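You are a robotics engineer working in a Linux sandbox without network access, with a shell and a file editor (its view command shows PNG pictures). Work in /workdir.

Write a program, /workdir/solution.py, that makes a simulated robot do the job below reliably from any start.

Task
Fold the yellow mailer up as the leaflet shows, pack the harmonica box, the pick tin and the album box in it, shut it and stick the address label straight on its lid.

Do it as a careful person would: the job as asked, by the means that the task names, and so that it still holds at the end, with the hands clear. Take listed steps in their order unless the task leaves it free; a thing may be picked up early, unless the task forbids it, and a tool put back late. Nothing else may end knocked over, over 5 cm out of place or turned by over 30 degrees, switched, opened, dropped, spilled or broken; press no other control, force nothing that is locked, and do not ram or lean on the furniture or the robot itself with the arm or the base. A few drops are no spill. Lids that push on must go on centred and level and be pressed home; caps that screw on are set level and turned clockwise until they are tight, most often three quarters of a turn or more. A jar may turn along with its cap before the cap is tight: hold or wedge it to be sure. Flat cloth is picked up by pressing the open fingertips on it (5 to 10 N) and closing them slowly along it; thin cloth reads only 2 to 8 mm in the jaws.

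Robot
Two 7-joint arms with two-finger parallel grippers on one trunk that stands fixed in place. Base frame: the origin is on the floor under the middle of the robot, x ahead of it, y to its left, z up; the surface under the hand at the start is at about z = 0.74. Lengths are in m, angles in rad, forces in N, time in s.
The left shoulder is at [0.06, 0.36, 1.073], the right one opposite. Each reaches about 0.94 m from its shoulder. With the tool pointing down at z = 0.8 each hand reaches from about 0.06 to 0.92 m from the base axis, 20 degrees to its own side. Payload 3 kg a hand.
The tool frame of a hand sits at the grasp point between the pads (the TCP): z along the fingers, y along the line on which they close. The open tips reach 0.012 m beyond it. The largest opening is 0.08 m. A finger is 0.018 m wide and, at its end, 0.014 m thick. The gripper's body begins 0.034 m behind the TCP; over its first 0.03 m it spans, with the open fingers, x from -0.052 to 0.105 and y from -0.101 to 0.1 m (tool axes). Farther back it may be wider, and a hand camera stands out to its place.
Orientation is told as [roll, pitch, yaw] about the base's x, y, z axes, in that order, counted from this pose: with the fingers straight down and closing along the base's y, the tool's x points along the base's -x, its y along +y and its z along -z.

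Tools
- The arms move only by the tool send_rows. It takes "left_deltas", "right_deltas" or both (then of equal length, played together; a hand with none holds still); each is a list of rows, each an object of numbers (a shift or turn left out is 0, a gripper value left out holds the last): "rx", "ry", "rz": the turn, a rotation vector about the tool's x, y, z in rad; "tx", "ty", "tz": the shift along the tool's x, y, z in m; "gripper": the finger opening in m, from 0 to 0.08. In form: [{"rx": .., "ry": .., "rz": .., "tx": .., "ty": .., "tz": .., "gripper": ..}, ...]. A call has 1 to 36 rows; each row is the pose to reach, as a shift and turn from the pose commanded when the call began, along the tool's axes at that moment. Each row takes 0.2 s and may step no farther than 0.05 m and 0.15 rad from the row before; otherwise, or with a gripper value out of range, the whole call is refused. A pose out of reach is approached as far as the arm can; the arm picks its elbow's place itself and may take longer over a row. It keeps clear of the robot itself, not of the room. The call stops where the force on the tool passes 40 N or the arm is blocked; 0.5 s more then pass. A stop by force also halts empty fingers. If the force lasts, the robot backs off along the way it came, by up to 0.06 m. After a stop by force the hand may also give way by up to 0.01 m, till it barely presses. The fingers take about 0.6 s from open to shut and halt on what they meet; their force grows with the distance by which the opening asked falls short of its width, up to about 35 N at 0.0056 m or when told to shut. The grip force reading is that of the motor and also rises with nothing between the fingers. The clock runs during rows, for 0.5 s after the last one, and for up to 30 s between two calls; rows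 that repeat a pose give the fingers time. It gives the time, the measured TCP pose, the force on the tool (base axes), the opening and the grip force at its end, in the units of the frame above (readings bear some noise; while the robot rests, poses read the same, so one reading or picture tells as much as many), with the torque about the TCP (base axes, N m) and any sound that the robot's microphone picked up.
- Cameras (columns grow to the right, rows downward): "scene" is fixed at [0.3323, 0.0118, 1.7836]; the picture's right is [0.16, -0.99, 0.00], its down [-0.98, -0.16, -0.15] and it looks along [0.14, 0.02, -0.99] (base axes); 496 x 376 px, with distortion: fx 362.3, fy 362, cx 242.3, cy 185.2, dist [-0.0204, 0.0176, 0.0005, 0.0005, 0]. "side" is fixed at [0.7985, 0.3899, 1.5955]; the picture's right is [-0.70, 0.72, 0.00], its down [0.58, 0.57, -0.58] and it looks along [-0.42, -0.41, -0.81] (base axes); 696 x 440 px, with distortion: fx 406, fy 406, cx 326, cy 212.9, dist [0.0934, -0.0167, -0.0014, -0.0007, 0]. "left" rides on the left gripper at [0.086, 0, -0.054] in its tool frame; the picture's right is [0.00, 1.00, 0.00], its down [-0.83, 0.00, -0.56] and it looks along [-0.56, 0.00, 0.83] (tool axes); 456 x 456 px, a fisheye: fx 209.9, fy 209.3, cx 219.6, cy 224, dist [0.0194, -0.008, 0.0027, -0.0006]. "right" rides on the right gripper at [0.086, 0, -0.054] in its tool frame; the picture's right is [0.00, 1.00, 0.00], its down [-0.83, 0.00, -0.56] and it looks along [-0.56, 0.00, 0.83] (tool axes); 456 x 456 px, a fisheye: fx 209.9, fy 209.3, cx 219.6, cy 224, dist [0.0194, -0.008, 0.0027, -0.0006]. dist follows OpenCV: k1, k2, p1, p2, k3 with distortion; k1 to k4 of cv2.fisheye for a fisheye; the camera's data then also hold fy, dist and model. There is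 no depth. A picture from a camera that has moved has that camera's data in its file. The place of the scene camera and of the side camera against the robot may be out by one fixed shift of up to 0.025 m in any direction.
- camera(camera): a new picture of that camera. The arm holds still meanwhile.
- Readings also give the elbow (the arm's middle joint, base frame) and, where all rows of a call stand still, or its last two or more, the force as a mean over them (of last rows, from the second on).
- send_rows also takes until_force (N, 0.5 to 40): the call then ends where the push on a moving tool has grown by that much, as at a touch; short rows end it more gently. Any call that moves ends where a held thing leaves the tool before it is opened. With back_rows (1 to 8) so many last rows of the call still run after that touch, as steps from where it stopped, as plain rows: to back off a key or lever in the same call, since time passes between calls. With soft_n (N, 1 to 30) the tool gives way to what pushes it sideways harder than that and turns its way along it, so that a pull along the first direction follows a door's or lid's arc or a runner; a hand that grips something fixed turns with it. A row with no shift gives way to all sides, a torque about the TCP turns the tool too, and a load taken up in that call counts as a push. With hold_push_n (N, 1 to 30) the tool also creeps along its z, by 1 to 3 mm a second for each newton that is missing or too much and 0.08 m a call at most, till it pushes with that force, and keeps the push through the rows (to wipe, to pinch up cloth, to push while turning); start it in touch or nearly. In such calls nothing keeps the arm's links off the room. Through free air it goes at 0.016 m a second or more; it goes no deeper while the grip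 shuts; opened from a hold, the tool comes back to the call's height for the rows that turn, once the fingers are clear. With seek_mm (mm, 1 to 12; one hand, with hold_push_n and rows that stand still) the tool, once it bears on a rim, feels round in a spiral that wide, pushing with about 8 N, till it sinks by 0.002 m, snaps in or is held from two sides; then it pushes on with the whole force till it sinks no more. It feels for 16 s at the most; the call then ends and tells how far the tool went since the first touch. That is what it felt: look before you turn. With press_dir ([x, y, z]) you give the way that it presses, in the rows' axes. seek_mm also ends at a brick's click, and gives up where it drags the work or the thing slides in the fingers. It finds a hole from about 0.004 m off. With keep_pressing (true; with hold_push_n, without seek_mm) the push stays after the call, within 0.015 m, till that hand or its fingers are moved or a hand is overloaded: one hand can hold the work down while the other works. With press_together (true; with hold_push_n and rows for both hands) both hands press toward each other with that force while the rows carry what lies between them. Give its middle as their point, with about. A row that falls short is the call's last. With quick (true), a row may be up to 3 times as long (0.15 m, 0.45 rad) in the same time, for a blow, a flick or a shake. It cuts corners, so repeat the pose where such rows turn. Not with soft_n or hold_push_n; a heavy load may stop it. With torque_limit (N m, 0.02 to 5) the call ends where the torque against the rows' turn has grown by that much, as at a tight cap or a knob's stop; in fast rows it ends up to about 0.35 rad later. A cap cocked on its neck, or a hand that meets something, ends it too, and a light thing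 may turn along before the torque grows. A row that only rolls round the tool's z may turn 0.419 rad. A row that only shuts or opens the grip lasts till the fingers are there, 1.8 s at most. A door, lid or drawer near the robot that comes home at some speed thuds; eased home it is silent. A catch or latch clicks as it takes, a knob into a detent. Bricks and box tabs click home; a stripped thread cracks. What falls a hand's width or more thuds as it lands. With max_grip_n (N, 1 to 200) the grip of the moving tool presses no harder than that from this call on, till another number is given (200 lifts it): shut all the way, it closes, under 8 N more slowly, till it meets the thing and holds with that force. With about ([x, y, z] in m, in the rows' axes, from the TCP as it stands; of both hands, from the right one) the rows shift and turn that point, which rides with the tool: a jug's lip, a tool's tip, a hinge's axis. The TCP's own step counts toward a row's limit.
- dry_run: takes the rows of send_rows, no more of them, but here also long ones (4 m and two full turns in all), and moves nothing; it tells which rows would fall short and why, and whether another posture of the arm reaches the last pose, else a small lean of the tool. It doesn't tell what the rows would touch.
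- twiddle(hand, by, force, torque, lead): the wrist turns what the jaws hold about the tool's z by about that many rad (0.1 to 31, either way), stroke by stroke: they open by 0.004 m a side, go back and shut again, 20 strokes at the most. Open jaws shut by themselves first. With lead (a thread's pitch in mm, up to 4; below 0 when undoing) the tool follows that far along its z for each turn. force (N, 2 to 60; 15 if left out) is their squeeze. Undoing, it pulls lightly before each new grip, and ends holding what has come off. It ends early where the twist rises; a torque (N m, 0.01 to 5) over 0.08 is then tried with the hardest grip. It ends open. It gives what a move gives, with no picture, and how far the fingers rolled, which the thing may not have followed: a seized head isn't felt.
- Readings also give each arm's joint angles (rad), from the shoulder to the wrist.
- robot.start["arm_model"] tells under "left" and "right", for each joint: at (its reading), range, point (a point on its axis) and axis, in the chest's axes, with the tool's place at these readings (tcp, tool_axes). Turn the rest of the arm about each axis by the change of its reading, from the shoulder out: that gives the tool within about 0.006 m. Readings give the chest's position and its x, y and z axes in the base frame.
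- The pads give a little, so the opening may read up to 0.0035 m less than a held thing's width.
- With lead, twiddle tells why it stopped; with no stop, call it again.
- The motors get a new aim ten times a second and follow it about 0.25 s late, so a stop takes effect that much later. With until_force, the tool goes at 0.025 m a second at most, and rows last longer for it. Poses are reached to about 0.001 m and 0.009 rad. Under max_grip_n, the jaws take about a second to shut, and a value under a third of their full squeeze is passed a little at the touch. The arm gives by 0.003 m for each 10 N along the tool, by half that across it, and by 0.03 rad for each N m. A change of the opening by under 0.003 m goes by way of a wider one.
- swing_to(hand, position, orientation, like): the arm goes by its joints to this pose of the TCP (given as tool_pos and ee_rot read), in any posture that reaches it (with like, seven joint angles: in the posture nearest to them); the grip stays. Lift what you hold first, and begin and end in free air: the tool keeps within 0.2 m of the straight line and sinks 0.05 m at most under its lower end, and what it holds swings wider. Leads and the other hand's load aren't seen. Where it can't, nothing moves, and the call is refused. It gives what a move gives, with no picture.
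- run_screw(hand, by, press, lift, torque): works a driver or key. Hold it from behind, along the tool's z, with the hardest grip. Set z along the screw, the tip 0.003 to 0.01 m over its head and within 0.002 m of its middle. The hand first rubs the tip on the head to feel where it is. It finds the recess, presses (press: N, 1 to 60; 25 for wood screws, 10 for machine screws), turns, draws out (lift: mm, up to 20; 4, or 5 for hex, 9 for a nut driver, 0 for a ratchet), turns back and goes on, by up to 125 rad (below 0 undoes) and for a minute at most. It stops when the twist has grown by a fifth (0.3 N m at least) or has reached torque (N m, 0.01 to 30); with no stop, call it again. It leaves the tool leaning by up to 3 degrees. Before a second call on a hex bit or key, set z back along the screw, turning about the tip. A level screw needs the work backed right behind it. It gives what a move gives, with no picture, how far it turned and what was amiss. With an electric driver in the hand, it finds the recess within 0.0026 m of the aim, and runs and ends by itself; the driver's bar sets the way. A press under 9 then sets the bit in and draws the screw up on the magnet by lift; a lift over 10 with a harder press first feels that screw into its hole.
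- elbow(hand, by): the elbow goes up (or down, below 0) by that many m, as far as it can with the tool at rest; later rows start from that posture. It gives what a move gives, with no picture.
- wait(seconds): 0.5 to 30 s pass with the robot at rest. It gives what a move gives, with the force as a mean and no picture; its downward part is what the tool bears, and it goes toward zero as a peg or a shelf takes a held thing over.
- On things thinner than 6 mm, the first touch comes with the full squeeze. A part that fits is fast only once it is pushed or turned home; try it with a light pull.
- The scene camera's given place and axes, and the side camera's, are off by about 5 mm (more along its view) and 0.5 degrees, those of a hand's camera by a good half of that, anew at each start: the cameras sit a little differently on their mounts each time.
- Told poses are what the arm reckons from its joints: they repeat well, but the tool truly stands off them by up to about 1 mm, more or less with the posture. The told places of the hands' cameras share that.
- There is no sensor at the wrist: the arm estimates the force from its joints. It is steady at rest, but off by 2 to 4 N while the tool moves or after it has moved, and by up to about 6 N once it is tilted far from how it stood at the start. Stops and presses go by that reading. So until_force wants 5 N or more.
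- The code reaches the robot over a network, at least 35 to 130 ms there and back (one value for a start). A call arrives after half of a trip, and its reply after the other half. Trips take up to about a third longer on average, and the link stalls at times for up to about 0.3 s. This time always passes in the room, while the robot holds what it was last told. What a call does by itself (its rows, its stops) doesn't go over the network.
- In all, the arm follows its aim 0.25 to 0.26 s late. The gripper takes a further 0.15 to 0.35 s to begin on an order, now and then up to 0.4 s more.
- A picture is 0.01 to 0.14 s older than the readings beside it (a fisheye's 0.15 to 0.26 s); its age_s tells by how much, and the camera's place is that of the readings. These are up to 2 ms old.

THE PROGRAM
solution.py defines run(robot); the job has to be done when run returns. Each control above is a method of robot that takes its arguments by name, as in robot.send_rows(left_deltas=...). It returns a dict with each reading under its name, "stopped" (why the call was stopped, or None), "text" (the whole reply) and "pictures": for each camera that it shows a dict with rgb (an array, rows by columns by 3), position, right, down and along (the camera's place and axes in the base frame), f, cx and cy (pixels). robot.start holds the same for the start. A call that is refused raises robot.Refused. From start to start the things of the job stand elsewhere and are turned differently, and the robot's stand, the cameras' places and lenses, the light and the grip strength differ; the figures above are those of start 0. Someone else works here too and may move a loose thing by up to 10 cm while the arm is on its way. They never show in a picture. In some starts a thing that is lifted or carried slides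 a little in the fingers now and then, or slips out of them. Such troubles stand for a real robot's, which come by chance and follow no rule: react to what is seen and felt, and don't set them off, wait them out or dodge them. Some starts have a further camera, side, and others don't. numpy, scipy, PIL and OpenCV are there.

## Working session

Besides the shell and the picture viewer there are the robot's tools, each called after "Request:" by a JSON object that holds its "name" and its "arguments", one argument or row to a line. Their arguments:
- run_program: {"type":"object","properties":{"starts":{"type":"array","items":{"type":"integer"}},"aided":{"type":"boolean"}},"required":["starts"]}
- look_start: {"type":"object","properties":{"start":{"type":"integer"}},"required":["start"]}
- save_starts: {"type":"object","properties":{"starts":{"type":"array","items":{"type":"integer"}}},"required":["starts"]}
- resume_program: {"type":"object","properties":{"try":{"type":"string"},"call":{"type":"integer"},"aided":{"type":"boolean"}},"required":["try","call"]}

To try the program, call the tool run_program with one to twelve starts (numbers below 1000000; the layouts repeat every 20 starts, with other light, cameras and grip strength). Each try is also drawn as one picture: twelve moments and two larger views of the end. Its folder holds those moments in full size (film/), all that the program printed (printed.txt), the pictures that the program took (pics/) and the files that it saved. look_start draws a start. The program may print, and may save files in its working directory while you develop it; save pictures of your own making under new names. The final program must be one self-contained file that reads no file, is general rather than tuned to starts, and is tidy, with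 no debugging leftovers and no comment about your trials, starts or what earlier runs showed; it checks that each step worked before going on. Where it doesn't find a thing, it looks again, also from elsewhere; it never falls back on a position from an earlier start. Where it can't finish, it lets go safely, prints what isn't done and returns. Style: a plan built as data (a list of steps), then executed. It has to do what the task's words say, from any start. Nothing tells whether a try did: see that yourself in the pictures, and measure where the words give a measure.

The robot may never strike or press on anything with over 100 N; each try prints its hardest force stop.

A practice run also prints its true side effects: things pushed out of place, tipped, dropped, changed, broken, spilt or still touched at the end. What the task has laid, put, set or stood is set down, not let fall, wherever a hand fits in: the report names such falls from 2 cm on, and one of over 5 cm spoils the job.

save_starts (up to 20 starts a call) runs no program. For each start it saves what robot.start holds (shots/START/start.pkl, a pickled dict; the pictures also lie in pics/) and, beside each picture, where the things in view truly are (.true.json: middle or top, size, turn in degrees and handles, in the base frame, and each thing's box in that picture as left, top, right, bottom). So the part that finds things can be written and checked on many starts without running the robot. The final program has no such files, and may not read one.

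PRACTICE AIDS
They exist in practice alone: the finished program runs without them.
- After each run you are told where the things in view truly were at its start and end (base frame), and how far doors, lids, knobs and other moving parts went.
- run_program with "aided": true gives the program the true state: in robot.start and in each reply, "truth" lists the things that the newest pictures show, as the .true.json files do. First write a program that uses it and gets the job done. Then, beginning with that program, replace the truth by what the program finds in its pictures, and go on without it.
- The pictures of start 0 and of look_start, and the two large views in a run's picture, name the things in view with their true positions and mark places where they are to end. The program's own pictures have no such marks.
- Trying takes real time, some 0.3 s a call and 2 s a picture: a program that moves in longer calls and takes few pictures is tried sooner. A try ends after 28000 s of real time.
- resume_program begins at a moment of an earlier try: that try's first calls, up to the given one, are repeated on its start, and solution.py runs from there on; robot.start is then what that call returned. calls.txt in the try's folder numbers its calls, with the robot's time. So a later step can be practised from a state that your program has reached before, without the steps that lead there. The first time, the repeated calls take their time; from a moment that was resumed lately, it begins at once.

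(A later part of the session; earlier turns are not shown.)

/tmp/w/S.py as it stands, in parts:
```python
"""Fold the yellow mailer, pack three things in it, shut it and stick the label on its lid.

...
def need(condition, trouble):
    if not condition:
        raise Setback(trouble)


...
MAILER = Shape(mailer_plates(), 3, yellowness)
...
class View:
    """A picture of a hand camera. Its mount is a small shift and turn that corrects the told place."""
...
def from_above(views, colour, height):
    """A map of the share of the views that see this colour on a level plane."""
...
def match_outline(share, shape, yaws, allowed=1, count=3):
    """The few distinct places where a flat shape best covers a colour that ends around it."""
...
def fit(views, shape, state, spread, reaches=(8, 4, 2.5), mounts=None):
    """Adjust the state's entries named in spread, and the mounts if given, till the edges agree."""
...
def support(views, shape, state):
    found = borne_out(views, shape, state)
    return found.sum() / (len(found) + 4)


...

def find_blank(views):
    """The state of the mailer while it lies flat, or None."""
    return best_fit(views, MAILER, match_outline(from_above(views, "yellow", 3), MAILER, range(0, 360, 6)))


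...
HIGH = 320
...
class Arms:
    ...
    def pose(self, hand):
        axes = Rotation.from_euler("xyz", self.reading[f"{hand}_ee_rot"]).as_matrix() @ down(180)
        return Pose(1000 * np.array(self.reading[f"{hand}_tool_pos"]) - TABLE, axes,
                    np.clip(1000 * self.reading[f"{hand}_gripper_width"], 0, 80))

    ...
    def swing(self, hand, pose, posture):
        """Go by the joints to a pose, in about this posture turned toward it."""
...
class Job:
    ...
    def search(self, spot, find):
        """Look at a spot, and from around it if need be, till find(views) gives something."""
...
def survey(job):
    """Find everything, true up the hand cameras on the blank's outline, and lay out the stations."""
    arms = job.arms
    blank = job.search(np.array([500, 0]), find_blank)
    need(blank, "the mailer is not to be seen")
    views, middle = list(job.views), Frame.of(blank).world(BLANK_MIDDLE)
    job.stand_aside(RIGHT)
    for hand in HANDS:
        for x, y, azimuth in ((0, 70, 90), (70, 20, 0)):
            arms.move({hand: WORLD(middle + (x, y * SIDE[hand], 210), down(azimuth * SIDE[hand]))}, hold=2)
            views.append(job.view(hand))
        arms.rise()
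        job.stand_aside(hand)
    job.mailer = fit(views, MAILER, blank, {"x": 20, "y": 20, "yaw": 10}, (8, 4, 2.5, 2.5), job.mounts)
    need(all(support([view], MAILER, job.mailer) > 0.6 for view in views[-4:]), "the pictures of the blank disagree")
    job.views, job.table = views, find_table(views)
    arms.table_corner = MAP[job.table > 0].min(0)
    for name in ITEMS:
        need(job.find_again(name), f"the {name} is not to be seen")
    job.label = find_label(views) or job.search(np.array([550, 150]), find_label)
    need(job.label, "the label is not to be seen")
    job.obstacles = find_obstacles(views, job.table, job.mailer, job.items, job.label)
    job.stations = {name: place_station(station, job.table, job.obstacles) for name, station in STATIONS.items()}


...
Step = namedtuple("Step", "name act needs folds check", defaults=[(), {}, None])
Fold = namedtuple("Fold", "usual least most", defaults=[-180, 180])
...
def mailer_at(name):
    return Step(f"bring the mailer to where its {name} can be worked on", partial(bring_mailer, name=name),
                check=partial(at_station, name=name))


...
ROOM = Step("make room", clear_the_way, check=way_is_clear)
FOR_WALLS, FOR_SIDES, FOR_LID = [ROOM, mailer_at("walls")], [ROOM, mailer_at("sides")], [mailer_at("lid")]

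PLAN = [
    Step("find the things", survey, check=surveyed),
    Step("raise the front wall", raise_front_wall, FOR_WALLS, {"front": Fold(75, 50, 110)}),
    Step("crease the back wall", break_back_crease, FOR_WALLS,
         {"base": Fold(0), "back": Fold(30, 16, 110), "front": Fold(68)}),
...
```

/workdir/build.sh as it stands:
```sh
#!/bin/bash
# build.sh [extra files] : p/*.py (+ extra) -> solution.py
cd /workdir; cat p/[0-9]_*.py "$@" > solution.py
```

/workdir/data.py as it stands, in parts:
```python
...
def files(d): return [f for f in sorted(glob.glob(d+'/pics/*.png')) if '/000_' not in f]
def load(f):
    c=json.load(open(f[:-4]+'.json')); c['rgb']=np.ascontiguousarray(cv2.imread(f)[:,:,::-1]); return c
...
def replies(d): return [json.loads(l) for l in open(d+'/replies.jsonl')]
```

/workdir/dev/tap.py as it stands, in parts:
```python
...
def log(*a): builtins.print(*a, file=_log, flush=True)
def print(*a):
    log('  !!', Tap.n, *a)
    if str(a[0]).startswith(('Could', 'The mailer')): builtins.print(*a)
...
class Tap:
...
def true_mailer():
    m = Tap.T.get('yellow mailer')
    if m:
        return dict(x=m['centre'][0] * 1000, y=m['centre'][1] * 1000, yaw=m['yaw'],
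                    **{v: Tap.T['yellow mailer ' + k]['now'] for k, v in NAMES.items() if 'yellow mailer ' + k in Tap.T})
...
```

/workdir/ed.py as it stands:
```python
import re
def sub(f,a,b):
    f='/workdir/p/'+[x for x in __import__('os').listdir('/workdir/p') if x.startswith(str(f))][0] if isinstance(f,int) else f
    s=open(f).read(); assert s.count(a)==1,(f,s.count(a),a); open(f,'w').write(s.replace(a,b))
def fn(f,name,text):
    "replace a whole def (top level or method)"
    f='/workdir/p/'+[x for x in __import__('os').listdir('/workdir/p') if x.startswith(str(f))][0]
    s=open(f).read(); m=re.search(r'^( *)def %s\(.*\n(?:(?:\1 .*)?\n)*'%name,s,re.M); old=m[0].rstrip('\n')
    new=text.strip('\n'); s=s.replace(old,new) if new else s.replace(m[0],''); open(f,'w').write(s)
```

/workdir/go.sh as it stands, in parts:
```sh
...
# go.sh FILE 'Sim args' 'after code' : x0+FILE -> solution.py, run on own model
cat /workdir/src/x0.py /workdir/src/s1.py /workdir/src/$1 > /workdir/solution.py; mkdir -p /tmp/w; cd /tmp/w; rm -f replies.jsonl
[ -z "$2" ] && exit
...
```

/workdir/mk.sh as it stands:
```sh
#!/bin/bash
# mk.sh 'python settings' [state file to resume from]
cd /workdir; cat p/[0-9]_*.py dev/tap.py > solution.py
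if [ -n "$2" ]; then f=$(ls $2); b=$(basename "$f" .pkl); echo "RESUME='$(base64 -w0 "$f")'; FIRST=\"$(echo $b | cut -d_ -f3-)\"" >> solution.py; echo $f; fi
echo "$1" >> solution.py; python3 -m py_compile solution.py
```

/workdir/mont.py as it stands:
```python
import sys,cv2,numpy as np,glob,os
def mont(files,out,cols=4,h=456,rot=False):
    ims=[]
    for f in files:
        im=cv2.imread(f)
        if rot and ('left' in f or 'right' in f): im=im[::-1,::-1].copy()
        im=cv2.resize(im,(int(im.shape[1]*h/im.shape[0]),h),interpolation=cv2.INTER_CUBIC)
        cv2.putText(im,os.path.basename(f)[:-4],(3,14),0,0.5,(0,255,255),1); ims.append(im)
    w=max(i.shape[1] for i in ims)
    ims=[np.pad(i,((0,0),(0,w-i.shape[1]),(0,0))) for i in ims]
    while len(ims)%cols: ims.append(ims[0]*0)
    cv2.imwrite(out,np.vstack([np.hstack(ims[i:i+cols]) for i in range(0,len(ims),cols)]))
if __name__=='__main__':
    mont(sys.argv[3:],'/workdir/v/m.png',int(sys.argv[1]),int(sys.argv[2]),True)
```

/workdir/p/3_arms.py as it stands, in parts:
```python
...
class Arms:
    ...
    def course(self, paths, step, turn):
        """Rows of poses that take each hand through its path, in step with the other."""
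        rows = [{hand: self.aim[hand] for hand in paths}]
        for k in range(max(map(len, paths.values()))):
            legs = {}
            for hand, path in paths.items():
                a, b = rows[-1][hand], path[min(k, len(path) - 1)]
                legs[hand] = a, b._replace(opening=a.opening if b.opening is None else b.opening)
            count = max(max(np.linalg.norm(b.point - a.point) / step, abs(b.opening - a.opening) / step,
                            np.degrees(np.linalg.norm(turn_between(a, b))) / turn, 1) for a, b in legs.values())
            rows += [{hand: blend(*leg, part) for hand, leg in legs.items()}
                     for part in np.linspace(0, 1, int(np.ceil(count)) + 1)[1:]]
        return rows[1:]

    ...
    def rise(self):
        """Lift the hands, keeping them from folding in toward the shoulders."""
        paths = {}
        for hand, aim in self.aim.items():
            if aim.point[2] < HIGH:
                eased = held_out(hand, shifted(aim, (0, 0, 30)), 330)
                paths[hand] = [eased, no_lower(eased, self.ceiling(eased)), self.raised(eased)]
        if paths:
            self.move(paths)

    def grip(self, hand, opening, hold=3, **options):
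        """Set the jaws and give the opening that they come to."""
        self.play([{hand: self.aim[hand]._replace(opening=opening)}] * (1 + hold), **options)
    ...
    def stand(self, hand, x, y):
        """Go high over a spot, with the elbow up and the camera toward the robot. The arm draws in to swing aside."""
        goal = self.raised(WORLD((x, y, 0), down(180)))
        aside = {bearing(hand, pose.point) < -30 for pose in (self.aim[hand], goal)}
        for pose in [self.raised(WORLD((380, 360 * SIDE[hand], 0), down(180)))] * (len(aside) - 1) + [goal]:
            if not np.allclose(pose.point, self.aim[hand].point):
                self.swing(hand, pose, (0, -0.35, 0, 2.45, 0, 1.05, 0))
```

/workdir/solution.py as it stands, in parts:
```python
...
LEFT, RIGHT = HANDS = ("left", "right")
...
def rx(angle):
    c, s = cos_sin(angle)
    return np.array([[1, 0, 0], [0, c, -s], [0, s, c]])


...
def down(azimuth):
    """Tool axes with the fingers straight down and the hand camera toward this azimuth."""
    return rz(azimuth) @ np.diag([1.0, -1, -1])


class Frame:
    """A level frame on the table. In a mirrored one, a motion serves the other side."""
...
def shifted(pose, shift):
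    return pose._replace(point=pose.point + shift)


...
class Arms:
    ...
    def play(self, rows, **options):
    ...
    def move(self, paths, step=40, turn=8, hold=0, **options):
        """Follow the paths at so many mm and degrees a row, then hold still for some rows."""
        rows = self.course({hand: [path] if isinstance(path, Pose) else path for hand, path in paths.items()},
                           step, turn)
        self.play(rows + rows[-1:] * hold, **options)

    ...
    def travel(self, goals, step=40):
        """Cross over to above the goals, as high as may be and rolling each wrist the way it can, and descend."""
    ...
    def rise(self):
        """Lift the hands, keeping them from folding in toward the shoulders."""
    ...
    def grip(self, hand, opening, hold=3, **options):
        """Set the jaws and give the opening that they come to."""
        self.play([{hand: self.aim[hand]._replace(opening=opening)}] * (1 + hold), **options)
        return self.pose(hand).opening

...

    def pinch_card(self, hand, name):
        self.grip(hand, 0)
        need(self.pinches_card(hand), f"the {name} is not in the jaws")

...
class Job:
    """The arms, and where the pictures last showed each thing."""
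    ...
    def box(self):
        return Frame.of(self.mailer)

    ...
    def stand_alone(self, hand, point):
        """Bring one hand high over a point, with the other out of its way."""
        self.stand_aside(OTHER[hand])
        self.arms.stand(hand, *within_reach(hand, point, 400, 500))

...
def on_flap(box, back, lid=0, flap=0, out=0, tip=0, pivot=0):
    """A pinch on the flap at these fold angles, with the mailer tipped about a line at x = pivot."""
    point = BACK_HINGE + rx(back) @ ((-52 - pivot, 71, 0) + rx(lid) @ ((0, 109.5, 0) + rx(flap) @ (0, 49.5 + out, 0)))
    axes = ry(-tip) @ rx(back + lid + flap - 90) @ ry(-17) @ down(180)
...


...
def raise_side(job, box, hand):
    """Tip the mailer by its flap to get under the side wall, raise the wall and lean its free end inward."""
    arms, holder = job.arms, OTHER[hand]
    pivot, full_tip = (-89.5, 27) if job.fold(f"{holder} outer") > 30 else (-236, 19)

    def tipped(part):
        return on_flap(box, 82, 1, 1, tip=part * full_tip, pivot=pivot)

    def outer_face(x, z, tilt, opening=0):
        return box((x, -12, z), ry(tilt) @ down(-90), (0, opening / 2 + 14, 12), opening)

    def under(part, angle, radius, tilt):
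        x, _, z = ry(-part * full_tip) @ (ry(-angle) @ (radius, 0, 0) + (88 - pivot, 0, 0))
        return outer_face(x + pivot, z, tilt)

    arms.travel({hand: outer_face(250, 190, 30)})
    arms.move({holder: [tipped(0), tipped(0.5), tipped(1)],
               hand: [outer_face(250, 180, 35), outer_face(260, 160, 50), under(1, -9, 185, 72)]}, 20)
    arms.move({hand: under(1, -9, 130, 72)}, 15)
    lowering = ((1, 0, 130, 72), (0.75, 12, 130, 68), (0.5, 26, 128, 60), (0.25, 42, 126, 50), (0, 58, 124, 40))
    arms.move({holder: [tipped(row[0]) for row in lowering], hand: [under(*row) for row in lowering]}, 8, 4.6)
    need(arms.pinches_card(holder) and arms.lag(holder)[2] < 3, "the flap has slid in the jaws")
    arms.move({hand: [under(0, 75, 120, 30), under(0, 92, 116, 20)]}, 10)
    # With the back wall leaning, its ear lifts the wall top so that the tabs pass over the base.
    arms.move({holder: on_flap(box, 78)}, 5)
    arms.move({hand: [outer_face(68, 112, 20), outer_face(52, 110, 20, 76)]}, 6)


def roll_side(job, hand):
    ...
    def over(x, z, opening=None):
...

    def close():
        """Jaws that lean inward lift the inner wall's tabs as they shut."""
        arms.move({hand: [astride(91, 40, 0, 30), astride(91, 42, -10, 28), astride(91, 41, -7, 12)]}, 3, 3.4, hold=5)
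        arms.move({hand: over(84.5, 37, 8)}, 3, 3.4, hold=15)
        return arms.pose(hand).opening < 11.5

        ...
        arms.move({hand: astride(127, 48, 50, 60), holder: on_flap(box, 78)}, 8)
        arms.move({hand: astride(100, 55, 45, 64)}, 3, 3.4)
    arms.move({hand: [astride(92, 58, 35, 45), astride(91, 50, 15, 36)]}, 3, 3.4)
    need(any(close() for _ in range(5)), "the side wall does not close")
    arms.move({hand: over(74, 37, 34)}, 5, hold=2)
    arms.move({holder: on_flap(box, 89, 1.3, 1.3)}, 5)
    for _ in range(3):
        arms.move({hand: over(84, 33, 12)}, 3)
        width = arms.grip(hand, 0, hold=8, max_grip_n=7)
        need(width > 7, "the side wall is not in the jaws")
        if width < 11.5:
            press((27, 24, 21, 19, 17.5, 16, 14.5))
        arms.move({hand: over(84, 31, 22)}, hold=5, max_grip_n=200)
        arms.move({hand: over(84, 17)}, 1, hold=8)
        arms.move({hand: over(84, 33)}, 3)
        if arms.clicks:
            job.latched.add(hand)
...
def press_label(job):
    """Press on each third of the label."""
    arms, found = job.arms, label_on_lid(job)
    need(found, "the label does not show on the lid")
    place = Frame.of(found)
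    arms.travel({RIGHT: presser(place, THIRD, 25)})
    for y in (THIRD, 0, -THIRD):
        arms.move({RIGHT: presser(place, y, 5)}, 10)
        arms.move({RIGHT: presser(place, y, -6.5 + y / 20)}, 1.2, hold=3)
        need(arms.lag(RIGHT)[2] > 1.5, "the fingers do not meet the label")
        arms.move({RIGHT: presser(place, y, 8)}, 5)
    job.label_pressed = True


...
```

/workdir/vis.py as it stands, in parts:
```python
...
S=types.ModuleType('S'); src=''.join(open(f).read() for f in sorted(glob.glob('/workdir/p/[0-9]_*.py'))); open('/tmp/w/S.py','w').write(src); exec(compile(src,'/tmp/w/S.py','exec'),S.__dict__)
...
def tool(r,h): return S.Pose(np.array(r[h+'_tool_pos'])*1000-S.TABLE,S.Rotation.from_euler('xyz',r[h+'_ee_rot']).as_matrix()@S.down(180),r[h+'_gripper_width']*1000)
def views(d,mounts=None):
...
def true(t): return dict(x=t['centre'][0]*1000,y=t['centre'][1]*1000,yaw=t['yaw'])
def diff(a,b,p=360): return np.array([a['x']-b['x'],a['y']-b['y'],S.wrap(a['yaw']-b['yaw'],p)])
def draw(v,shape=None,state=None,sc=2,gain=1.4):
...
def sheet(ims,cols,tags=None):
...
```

```bash
cd /workdir && ls runs/037_start409/pics | grep png | head -8 | tr '\n' ' '; cat vis.py | head -40; python3 mont.py 2 456 $(ls runs/037_start409/pics/*.png | grep -v ^000 | sed -n '5,6p')
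```

```text
000_left.png 000_right.png 000_scene.png 000_side.png 007_left.png 008_right.png 013_left.png 014_right.png "offline access to the program parts + recorded pictures"
import glob,sys,types,numpy as np,cv2,json,os
sys.path.insert(0,'/workdir'); import data
S=types.ModuleType('S'); src=''.join(open(f).read() for f in sorted(glob.glob('/workdir/p/[0-9]_*.py'))); open('/tmp/w/S.py','w').write(src); exec(compile(src,'/tmp/w/S.py','exec'),S.__dict__)
np.set_printoptions(precision=2,suppress=True,linewidth=200)
def tool(r,h): return S.Pose(np.array(r[h+'_tool_pos'])*1000-S.TABLE,S.Rotation.from_euler('xyz',r[h+'_ee_rot']).as_matrix()@S.down(180),r[h+'_gripper_width']*1000)
def views(d,mounts=None):
    F=data.files(d); V=[]; last=None; k=0
    for r in data.replies(d):
        if 'left_tool_pos' in r: last=r
        elif 'taken' in r and last:
            f=F[k]; k+=1; h=f[:-4].split('_')[-1]
            if h in S.HANDS:
                v=S.View(h,data.load(f),tool(last,h),mounts[h] if mounts else np.zeros(6)); v.file=f; v.truth={t['name']:t for t in r.get('truth',[])}; V.append(v)
    return V
def true(t): return dict(x=t['centre'][0]*1000,y=t['centre'][1]*1000,yaw=t['yaw'])
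def diff(a,b,p=360): return np.array([a['x']-b['x'],a['y']-b['y'],S.wrap(a['yaw']-b['yaw'],p)])
def draw(v,shape=None,state=None,sc=2,gain=1.4):
    im=cv2.resize(np.clip(v.lens['rgb'][:,:,::-1]*gain*(0.5+0.5*v.valid[...,None]),0,255).astype(np.uint8),None,fx=sc,fy=sc,interpolation=cv2.INTER_CUBIC)
    if shape:
        m=S.match_edges(v,shape,state,2.5); rim=np.vstack(shape.rims(state)); e=S.misses(m,rim)
        for p,ok in zip(v.project(rim[m.index]+m.offset),(abs(e)<1.5)&(m.strength>.5)): cv2.circle(im,tuple(np.round(((p+.5)*sc-.5)*16).astype(int)),20,(255,255,0) if ok else (255,0,255),-1,shift=4)
    return im[::-1,::-1].copy()
def sheet(ims,cols,tags=None):
    ims=list(ims)
    for i,t in enumerate(tags or []): cv2.putText(ims[i],str(t),(3,14),0,.5,(0,255,255))
    while len(ims)%cols: ims.append(ims[0]*0)
    cv2.imwrite('/workdir/v/m.png',np.vstack([np.hstack(ims[i:i+cols]) for i in range(0,len(ims),cols)]))
def looks(d):
    "recorded looks of a run with their views"
    R={r['n']:r for r in data.replies(d)}; F=data.files(d); k=0; last=None; P={}
    for n,r in R.items():
        if 'left_tool_pos' in r: last=r
        for h in r['shown']: P[n]=(h,F[k],last); k+=1
    L=[json.loads(l) for l in open(d+'/looks.jsonl')]
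    for l in L: l['views']=(lambda l=l:[S.View(P[n][0],data.load(P[n][1]),tool(P[n][2],P[n][0]),np.array(l['mounts'][P[n][0]])) for n in P if l['n0']<n<=l['n'] and P[n][0] in S.HANDS])
    return {l['n']:l for l in L}
def crop(v,p,half=70,sc=4,shape=None,state=None):
    im=draw(v,shape,state,sc)[::-1,::-1]; c=(v.project(np.array(p,float))*sc).astype(int); im=cv2.copyMakeBorder(im,*[half*sc]*4,0)
    return im[c[1]:c[1]+2*half*sc,c[0]:c[0]+2*half*sc][::-1,::-1].copy()
```

View /workdir/v/m.png

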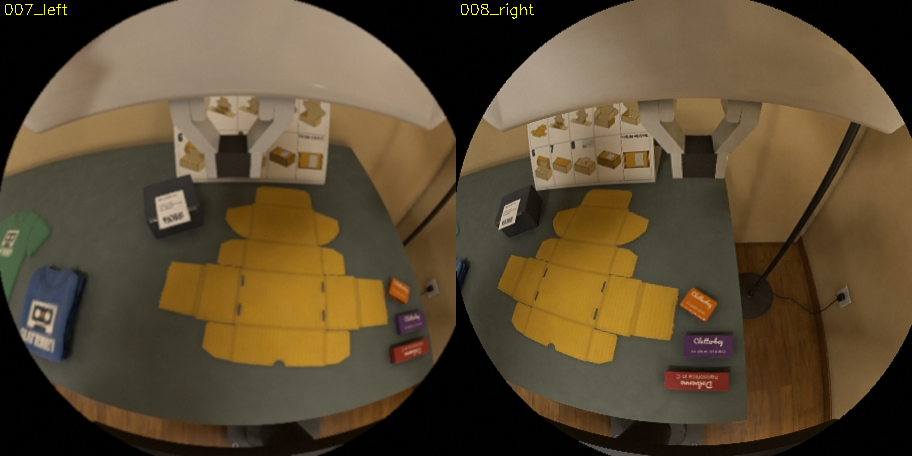

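```bash
cd /workdir && cat >> vis.py <<'E'
def pics(d,mounts=None):
    "lazy views by call number"
    F=data.files(d); k=0; last=None; P={}
    for r in data.replies(d):
        if 'left_tool_pos' in r: last=r
        for h in r['shown']:
            if h in S.HANDS: P[r['n']]=(lambda h=h,f=F[k],last=last:S.View(h,data.load(f),tool(last,h),np.array(mounts[h]) if mounts else np.zeros(6)))
            k+=1
    return P
E
python3 - <<'E'
from vis import *
P=pics('runs/037_start409'); V=[P[n]() for n in sorted(P)[:2]]
G=S.match_outline(S.from_above(V,'yellow',3),S.MAILER,range(0,360,6)); print(G)
for g in G+[dict(x=471,y=91,yaw=-97)]:
    s=S.fit(V,S.MAILER,g,{"x":15,"y":15,"yaw":10}); print(s,S.support(V,S.MAILER,s),[S.support([v],S.MAILER,s) for v in V])
ims=[]
for v in V:
    ims.append(draw(v,S.MAILER,s,sc=1)); ims.append(np.dstack([v.colours['table']*120,v.colours['yellow']*255,v.colours['orange']*255]).astype(np.uint8)[::-1,::-1].copy())
sheet(ims,4)
E
```

```text
[{'x': np.float64(468.0), 'y': np.float64(84.0), 'yaw': 264.0}, {'x': np.float64(468.0), 'y': np.float64(72.0), 'yaw': 264.0}, {'x': np.float64(476.0), 'y': np.float64(92.0), 'yaw': 264.0}]
{'x': np.float64(469.5769723494602), 'y': np.float64(86.43368435801666), 'yaw': np.float64(263.00980164098905)} 0.48617378 [np.float32(0.70861405), np.float32(0.2593589)]
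{'x': np.float64(469.55059847694963), 'y': np.float64(86.49413825234669), 'yaw': np.float64(263.040070328432)} 0.48439085 [np.float32(0.69832295), np.float32(0.2660212)]
{'x': np.float64(469.66428186959234), 'y': np.float64(86.65272900366611), 'yaw': np.float64(262.9982919476656)} 0.4859937 [np.float32(0.7156375), np.float32(0.25205177)]
{'x': np.float64(469.65433341451023), 'y': np.float64(86.6151022231172), 'yaw': np.float64(-97.00458736898142)} 0.482654 [np.float32(0.7052573), np.float32(0.25572598)]
```

View /workdir/v/m.png

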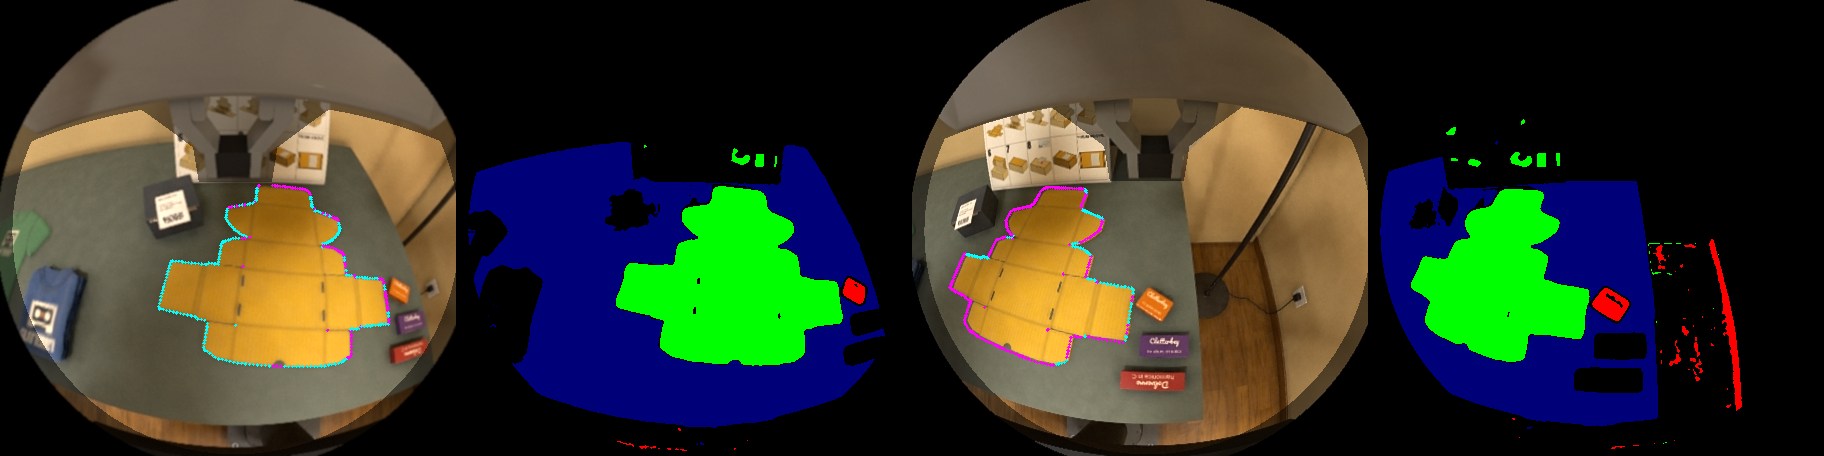

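```bash
cd /workdir && python3 - <<'E'
from ed import *
fn(2,'find_blank','''def find_blank(views, mounts):
    """The state of the mailer while it lies flat, or None. Its outline also trues up the cameras' mounts."""
    for guess in match_outline(from_above(views, "yellow", 3), MAILER, range(0, 360, 6)):
        state = fit(views, MAILER, guess, {"x": 20, "y": 20, "yaw": 10}, (8, 4, 2.5, 2.5), mounts)
        if support(views, MAILER, state) > 0.75:
            return state
    return None
''')
sub(5,'''job.search(np.array([500, 0]), find_blank)''','''job.search(np.array([500, 0]), partial(find_blank, mounts=job.mounts))''')
sub(5,'''    job.mailer = fit(views, MAILER, blank, {"x": 20, "y": 20, "yaw": 10}, (8, 4, 2.5, 2.5), job.mounts)
    need(all(support([view], MAILER, job.mailer) > 0.6 for view in views[-4:]), "the pictures of the blank disagree")
''','''    job.mailer = find_blank(views, job.mounts)
    need(job.mailer, "the pictures of the blank disagree")
''')
sub(9,'''[mailer_at("lid")]
''','''[mailer_at("lid")]
FRONT_UP = Step("raise the front wall", raise_front_wall, FOR_WALLS, {"front": Fold(75, 58, 110)})
''')
sub(9,'''    Step("raise the front wall", raise_front_wall, FOR_WALLS, {"front": Fold(75, 50, 110)}),
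    Step("crease the back wall", break_back_crease, FOR_WALLS,''','''    FRONT_UP,
    Step("crease the back wall", break_back_crease, [FRONT_UP, *FOR_WALLS],''')
E
python3 - <<'E'
from vis import *
import time
for d in sorted(glob.glob('runs/03[357]_*')):
    P=pics(d); N=sorted(P); V=[P[n]() for n in N[:6]]
    tr=[true(t) for r in data.replies(d)[:12] for t in r.get('truth',[]) if t['name']=='yellow mailer']
    M={h:np.zeros(6) for h in S.HANDS}; a=S.find_blank(V[:2],M); sa=a and S.support(V[:2],S.MAILER,a)
    t0=time.time(); b=S.find_blank(V,M)
    print(d[-3:],'%.2f'%(sa or 0),b and '%.2f %.2f'%(S.support(V,S.MAILER,b),min(S.support([v],S.MAILER,b) for v in V)),b and tr and diff(b,tr[0]).round(1),'%.1f %.2f'%(max(np.abs(m[:3]).max() for m in M.values()),max(np.abs(m[3:]).max() for m in M.values())),end=' ; ')
E
```

```text
200 0.97 0.98 0.96 [-0.  -0.2 -0.2] 3.2 0.51 ; 203 0.92 0.93 0.91 [-0.3  0.   0.3] 7.7 0.25 ; 204 0.97 0.98 0.96 [ 1.2  1.2 -0.2] 4.3 0.66 ; 206 0.97 0.98 0.96 [-0.8 -0.1  0. ] 5.1 0.31 ; 208 0.97 0.98 0.96 [-0.1  0.7  0.2] 2.1 0.20 ; 209 0.97 0.98 0.96 [-0.  -1.1 -0.1] 4.3 0.35 ; 210 0.97 0.98 0.96 [ 0.5  0.1 -0. ] 2.1 0.33 ; 211 0.96 0.97 0.95 [0.5 0.7 0. ] 5.0 0.28 ; 212 0.97 0.98 0.96 [ 0.1  1.  -0.3] 3.9 0.29 ; 213 0.98 0.98 0.96 [ 0.8  0.3 -0.2] 8.5 0.34 ; 217 0.97 0.97 0.95 [ 0.8  0.5 -0.2] 7.3 0.18 ; 218 0.97 0.98 0.96 [ 0.8  0.6 -0.5] 5.1 0.28 ; 300 0.97 0.98 0.95 [-1.4 -0.2  0.2] 3.2 0.54 ; 301 0.97 0.98 0.96 [-0.6 -0.2 -0.3] 2.2 0.42 ; 303 0.92 0.93 0.90 [ 0.3 -0.9  0.7] 1.3 0.77 ; 305 0.91 0.94 0.89 [ 0.2 -0.6  0.6] 3.9 0.29 ; 306 0.97 0.98 0.96 [ 0.6 -0.6  0.1] 3.5 0.41 ; 308 0.97 0.98 0.96 [ 0.4  0.9 -0.1] 4.0 0.26 ; 309 0.97 0.98 0.96 [-0.3 -0.7 -0.2] 3.5 0.35 ; 310 0.97 0.97 0.94 [-0.1  0.2  0.2] 4.8 0.23 ; 315 0.97 0.98 0.95 [-1.3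 -0.5 -0.3] 4.9 0.34 ; 316 0.94 0.95 0.91 [ 0.5 -0.3 -0.2] 5.0 0.28 ; 317 0.98 0.98 0.96 [ 1.3 -1.3  0.7] 3.7 0.77 ; 318 0.97 0.98 0.97 [ 0.3  0.5 -0.6] 4.2 0.31 ; 400 0.97 0.98 0.96 [-0.5 -0.  -0.3] 3.4 0.11 ; 402 0.97 0.98 0.96 [-0.6  1.1 -0.5] 4.5 0.30 ; 404 0.98 0.98 0.96 [ 0.4 -0.9  0.2] 5.2 0.39 ; 406 0.97 0.98 0.96 [-0.2  1.  -0.3] 4.7 0.53 ; 407 0.97 0.98 0.96 [-0.4  0.7 -0.5] 2.5 0.34 ; 409 0.97 0.98 0.96 [ 3.3 -2.9 -0.2] 8.0 0.32 ; 411 0.96 0.96 0.94 [ 0.1 -0.6  0.3] 2.9 0.23 ; 412 0.98 0.98 0.96 [ 0.1  0.6 -0.1] 6.4 0.33 ; 413 0.97 0.98 0.96 [ 0.7 -0.6 -0.1] 3.1 0.36 ; 414 0.97 0.98 0.96 [-0.8  0.  -0.5] 7.3 0.28 ; 416 0.95 0.95 0.91 [ 0.5 -0.3 -0.1] 2.8 0.22 ; 419 0.97 0.98 0.96 [ 0.2 -0.1  0.1] 3.1 0.28 ; 
```

```bash
cd /workdir && ./mk.sh 'USE_TRUTH=False' && cat >> solution.py <<'E'
def run(robot):
    try:
        job = Job(Tap(robot)); arms = job.arms
        arms.rise(); job.stand_alone(RIGHT, np.array([420, -70, 0]))
        for y, tilt, aim, opening in ((47, 22, -3, 70), (47, 22, -1, 70), (47, 36, -3, 70), (47, 22, -3, 40), (47, 10, -3, 70)):
            stops, t = [], 0
            while t < 16:
                m = true_mailer(); box = Frame(m['x'], m['y'], m['yaw'])
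                holder = lambda h, dy=0, dx=0: box((dx, -y + dy, h), rx(tilt) @ down(-90), (8, 0, 12), opening)
                try:
                    arms.travel({RIGHT: holder(10)}, 20)
                    arms.move({RIGHT: holder(aim)}, 1.5)
                    while t < 16:
                        t += 1
                        arms.play([{RIGHT: holder(aim + 0.4 * np.sin(k / 36 * 4 * np.pi), 2.5 * np.sin(k / 36 * 2 * np.pi))} for k in range(1, 37)])
                except Setback as e:
                    stops.append(t); t += 0.5
                    arms.move({RIGHT: shifted(arms.aim[RIGHT], (0, 0, 10))})
            log('variant', y, tilt, aim, opening, 'stops', stops, arms.reading['right_ft_force'])
            arms.move({RIGHT: shifted(arms.aim[RIGHT], (0, 0, 30))})
    except Exception: log(traceback.format_exc())
E
```

```text
(no output)
```

Request:
{"name": "run_program", "arguments": {
  "starts": [409],
  "aided": true
}}

```text
start 409: the program ran to its end; ended at 656 s after 103 calls; force stops 1, the hardest at 40 N; side effects: none; picture: runs/039_start409/film.png
truly, at the start (base frame, m): yellow mailer middle [0.471, 0.091, 0.742], turned -97.0 degrees; harmonica box middle [0.318, -0.183, 0.75], turned 88.0 degrees; yellow mailer inside top [0.475, 0.09, 0.743], turned -97.0 degrees; pick tin middle [0.459, -0.188, 0.748], turned -125.0 degrees; album box middle [0.38, -0.203, 0.748], turned -91.0 degrees; address label middle [0.638, 0.313, 0.815], turned -70.0 degrees; label feeder middle [0.674, 0.327, 0.777], turned -70.0 degrees; yellow mailer left lid wing middle [0.665, 0.17, 0.742], turned to -0.0 degrees (shut 90.0, open 0.0); yellow mailer left back ear middle [0.575, 0.188, 0.742], turned to -0.0 degrees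 (shut 90.0, open 0.0); yellow mailer lid middle [0.652, 0.068, 0.742], turned to -0.0 degrees (shut 90.0, open 0.0); leaflet middle [0.892, 0.136, 0.873], turned -90.0 degrees; yellow mailer left wall top middle [0.492, 0.252, 0.742], turned to -0.0 degrees (shut 90.0, open 0.0); yellow mailer right inner wall middle [0.446, -0.109, 0.742], turned to -0.0 degrees (shut 90.0, open 0.0); yellow mailer left outer wall middle [0.487, 0.214, 0.742], turned to 0.0 degrees (shut 90.0, open 0.0); yellow mailer back wall middle [0.563, 0.079, 0.742], turned to -0.0 degrees (shut 90.0, open 0.0); yellow mailer left inner wall middle [0.497, 0.29, 0.742], turned to -0.0 degrees (shut 90.0, open 0.0)
truly, at the end (base frame, m): yellow mailer middle [0.473, 0.099, 0.742], turned -97.0 degrees; yellow mailer inside top [0.477, 0.099, 0.743], turned -97.0 degrees; pick tin middle [0.459, -0.188, 0.748], turned -125.0 degrees; album box middle [0.38, -0.203, 0.748], turned -91.0 degrees; address label middle [0.638, 0.313, 0.815], turned -70.0 degrees; yellow mailer front wall middle [0.382, 0.111, 0.742], turned to 0.0 degrees (shut 90.0, open 0.0); yellow mailer right front ear middle [0.37, 0.001, 0.742], turned to 0.0 degrees (shut 90.0, open 0.0); yellow mailer left front ear middle [0.396, 0.22, 0.742], turned to 0.0 degrees (shut 90.0, open 0.0); yellow mailer right outer wall middle [0.458, -0.024, 0.742], turned to 0.0 degrees (shut 90.0, open 0.0); yellow mailer left outer wall middle [0.488, 0.223, 0.742], turned to 0.0 degrees (shut 90.0, open 0.0); yellow mailer back wall middle [0.564, 0.088, 0.742], turned to -0.0 degrees (shut 90.0, open 0.0); yellow mailer right wall top middle [0.453, -0.062, 0.742], turned to -0.0 degrees (shut 90.0, open 0.0); yellow mailer left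 wall top middle [0.493, 0.261, 0.742], turned to -0.0 degrees (shut 90.0, open 0.0); yellow mailer right back ear middle [0.549, -0.021, 0.742], turned to 0.0 degrees (shut 90.0, open 0.0); yellow mailer left back ear middle [0.576, 0.198, 0.742], turned to 0.0 degrees (shut 90.0, open 0.0); yellow mailer right inner wall middle [0.448, -0.1, 0.742], turned to -0.0 degrees (shut 90.0, open 0.0)
truly, parts that move: yellow mailer left lid wing turns from 90 (shut) to 0 (open) degrees: -0 at the start, -0 to -0 on the way, -0 at the end; yellow mailer left back ear turns from 90 (shut) to 0 (open) degrees: -0 at the start, -0 to 0.1 on the way, 0 at the end; yellow mailer lid turns from 90 (shut) to 0 (open) degrees: -0 at the start, -0 to -0 on the way, -0 at the end; yellow mailer left wall top turns from 90 (shut) to 0 (open) degrees: -0 at the start, -0 to -0 on the way, -0 at the end; yellow mailer right inner wall turns from 90 (shut) to 0 (open) degrees: -0 at the start, -0 to -0 on the way, -0 at the end; yellow mailer left outer wall turns from 90 (shut) to 0 (open) degrees: 0 at the start, 0 to 0.1 on the way, 0 at the end; yellow mailer back wall turns from 90 (shut) to 0 (open) degrees: -0 at the start, -0 to -0 on the way, -0 at the end; yellow mailer left inner wall turns from 90 (shut) to 0 (open) degrees: -0 at the start, -0 to -0 on the way, -0 at the end
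```

```bash
cd /workdir && ./build.sh; cut -c1-150 runs/039_start409/log.txt | tail -30
```

```text
variant 47 22 -3 70 stops [] [-0.7, -0.8, 14.5]
    37 run:1770 F 0 2 stopped in row 10 (right hand): the force on the tool passed its limit at 40 N (the readings are from after th  
variant 47 22 -1 70 stops [11] [-0.3, 0.4, 9.7]
variant 47 36 -3 70 stops [] [0.5, 3.0, 17.3]
variant 47 22 -3 40 stops [] [-1.2, 2.8, 15.0]
variant 47 10 -3 70 stops [] [-0.2, -0.5, 13.4]
```

```bash
cd /workdir && cat > mg.py <<'E'
"mg.py glob : ranges of jaw openings per source line"
import sys,collections; from vis import *
W=collections.defaultdict(list)
for d in sorted(glob.glob('runs/'+sys.argv[1])):
    src=open(d+'/solution.py').read().split('\n'); prev=None
    for r in data.replies(d):
        if 'left_tool_pos' not in r: continue
        line=src[int(r['at'].split(':')[1])-1].strip()
        if prev and any(k in line for k in ('pinch_card(','arms.grip(hand, 0','over(84.5','-6.5 + y','for row in lowering')):
            h=max(S.HANDS,key=lambda h:abs(r[h+'_gripper_width']-prev[h+'_gripper_width']))
            v=r[h+'_gripper_width']*1000
            if '-6.5' in line: t=tool(r,'right'); v=(t.point+t.axes@(-8,0,12))[2]-75
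            if 'lowering' in line: h=max(S.HANDS,key=lambda h:r[h+'_tool_pos'][2]); v=tool(r,h).point[2]; W['flapwidth'].append(r[h+'_gripper_width']*1000)
            W[r['at'].split(':')[0]+' '+line[:40]+(str(round(v/6)) if 'pick_up' in r['at'] else '')].append(v)
        prev=r
for k,v in W.items(): print(k,len(v),np.sort(v)[[0,1,len(v)//2,-2,-1]] if len(v)>3 else v)
E
python3 mg.py '03[57]_*'; python3 -c "
from vis import *
print(S.on_flap(S.Frame(0,0,0),82,1,1,pivot=-236).point, S.ITEMS)"
```

```text
pick_up arms.grip(hand, 0)5 48 [31.2 31.2 31.5 32.  32.4]
pick_up arms.grip(hand, 0)6 43 [37.8 37.8 38.5 38.9 38.9]
pick_up arms.grip(hand, 0)7 49 [42.6 42.6 43.2 43.5 43.5]
break_back_crease arms.pinch_card(LEFT, "front wall") 30 [0.  0.  2.7 2.8 2.8]
take_front_middle arms.pinch_card(LEFT, "front wall") 85 [2.5 2.5 2.7 2.8 2.8]
take_front_corner arms.pinch_card(hand, "front wall") 44 [2.7 2.7 2.7 3.  3. ]
take_flap job.arms.pinch_card(hand, "flap") 113 [2.5 2.5 2.7 2.8 2.8]
flapwidth 45 [2.4 2.5 2.7 2.8 3. ]
raise_side arms.move({holder: [tipped(row[0]) for r 45 [229.7 229.8 230.6 234.9 237.1]
close arms.move({hand: over(84.5, 37, 8)}, 3,  85 [ 7.5  7.8  9.5 28.6 29.1]
roll_side if arms.grip(hand, 0, hold=8, max_grip_n 37 [ 2.5  2.9  9.   9.9 11.2]
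press_label arms.move({RIGHT: presser(place, y, -6.5 45 [-2.63 -2.6  -1.32 -0.8  -0.7 ]
pick_up arms.grip(hand, 0)0 1 [0.0]
roll_side width = arms.grip(hand, 0, hold=8, max_g 24 [8.8 8.8 9.2 9.6 9.6]
[-52.    84.9  229.72] {'pick tin': Item(length=57, width=44, height=16, colour='orange'), 'album box': Item(length=85, width=40, height=16, colour='purple'), 'harmonica box': Item(length=106, width=32, height=20, colour='red')}
```

```bash
cd /workdir && python3 - <<'E'
from ed import *
sub(3,'''        if paths:
            self.move(paths)

    def grip''','''        for hand, path in paths.items():
            pass

    def grip''') if False else None
sub(3,'''        if paths:
            self.move(paths)
''','''        if paths:
            with suppress(Setback):
                self.move(paths)
            need(all(self.pose(hand).point[2] > HIGH - 100 for hand in paths), "a hand does not come up")
''')
sub(3,'''            if not np.allclose(pose.point, self.aim[hand].point):
                self.swing(hand, pose, (0, -0.35, 0, 2.45, 0, 1.05, 0))
''','''            if not np.allclose(pose.point, self.aim[hand].point):
                try:
                    self.swing(hand, pose, (0, -0.35, 0, 2.45, 0, 1.05, 0))
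                except self.robot.Refused:
                    self.travel({hand: pose})
''')
E
./mk.sh 'USE_TRUTH=False'; timeout 300 python3 kc.py 2>&1 | head -3
```

```text
Traceback (most recent call last):
  File "/workdir/kc.py", line 71, in <module>
    Ls=list(map(int,sys.argv[1:])) or list(range(20)); recs=[record(L) for L in Ls]; print('sim s',int(recs[0].t),'calls',recs[0].n); scan(recs,Ls)
```

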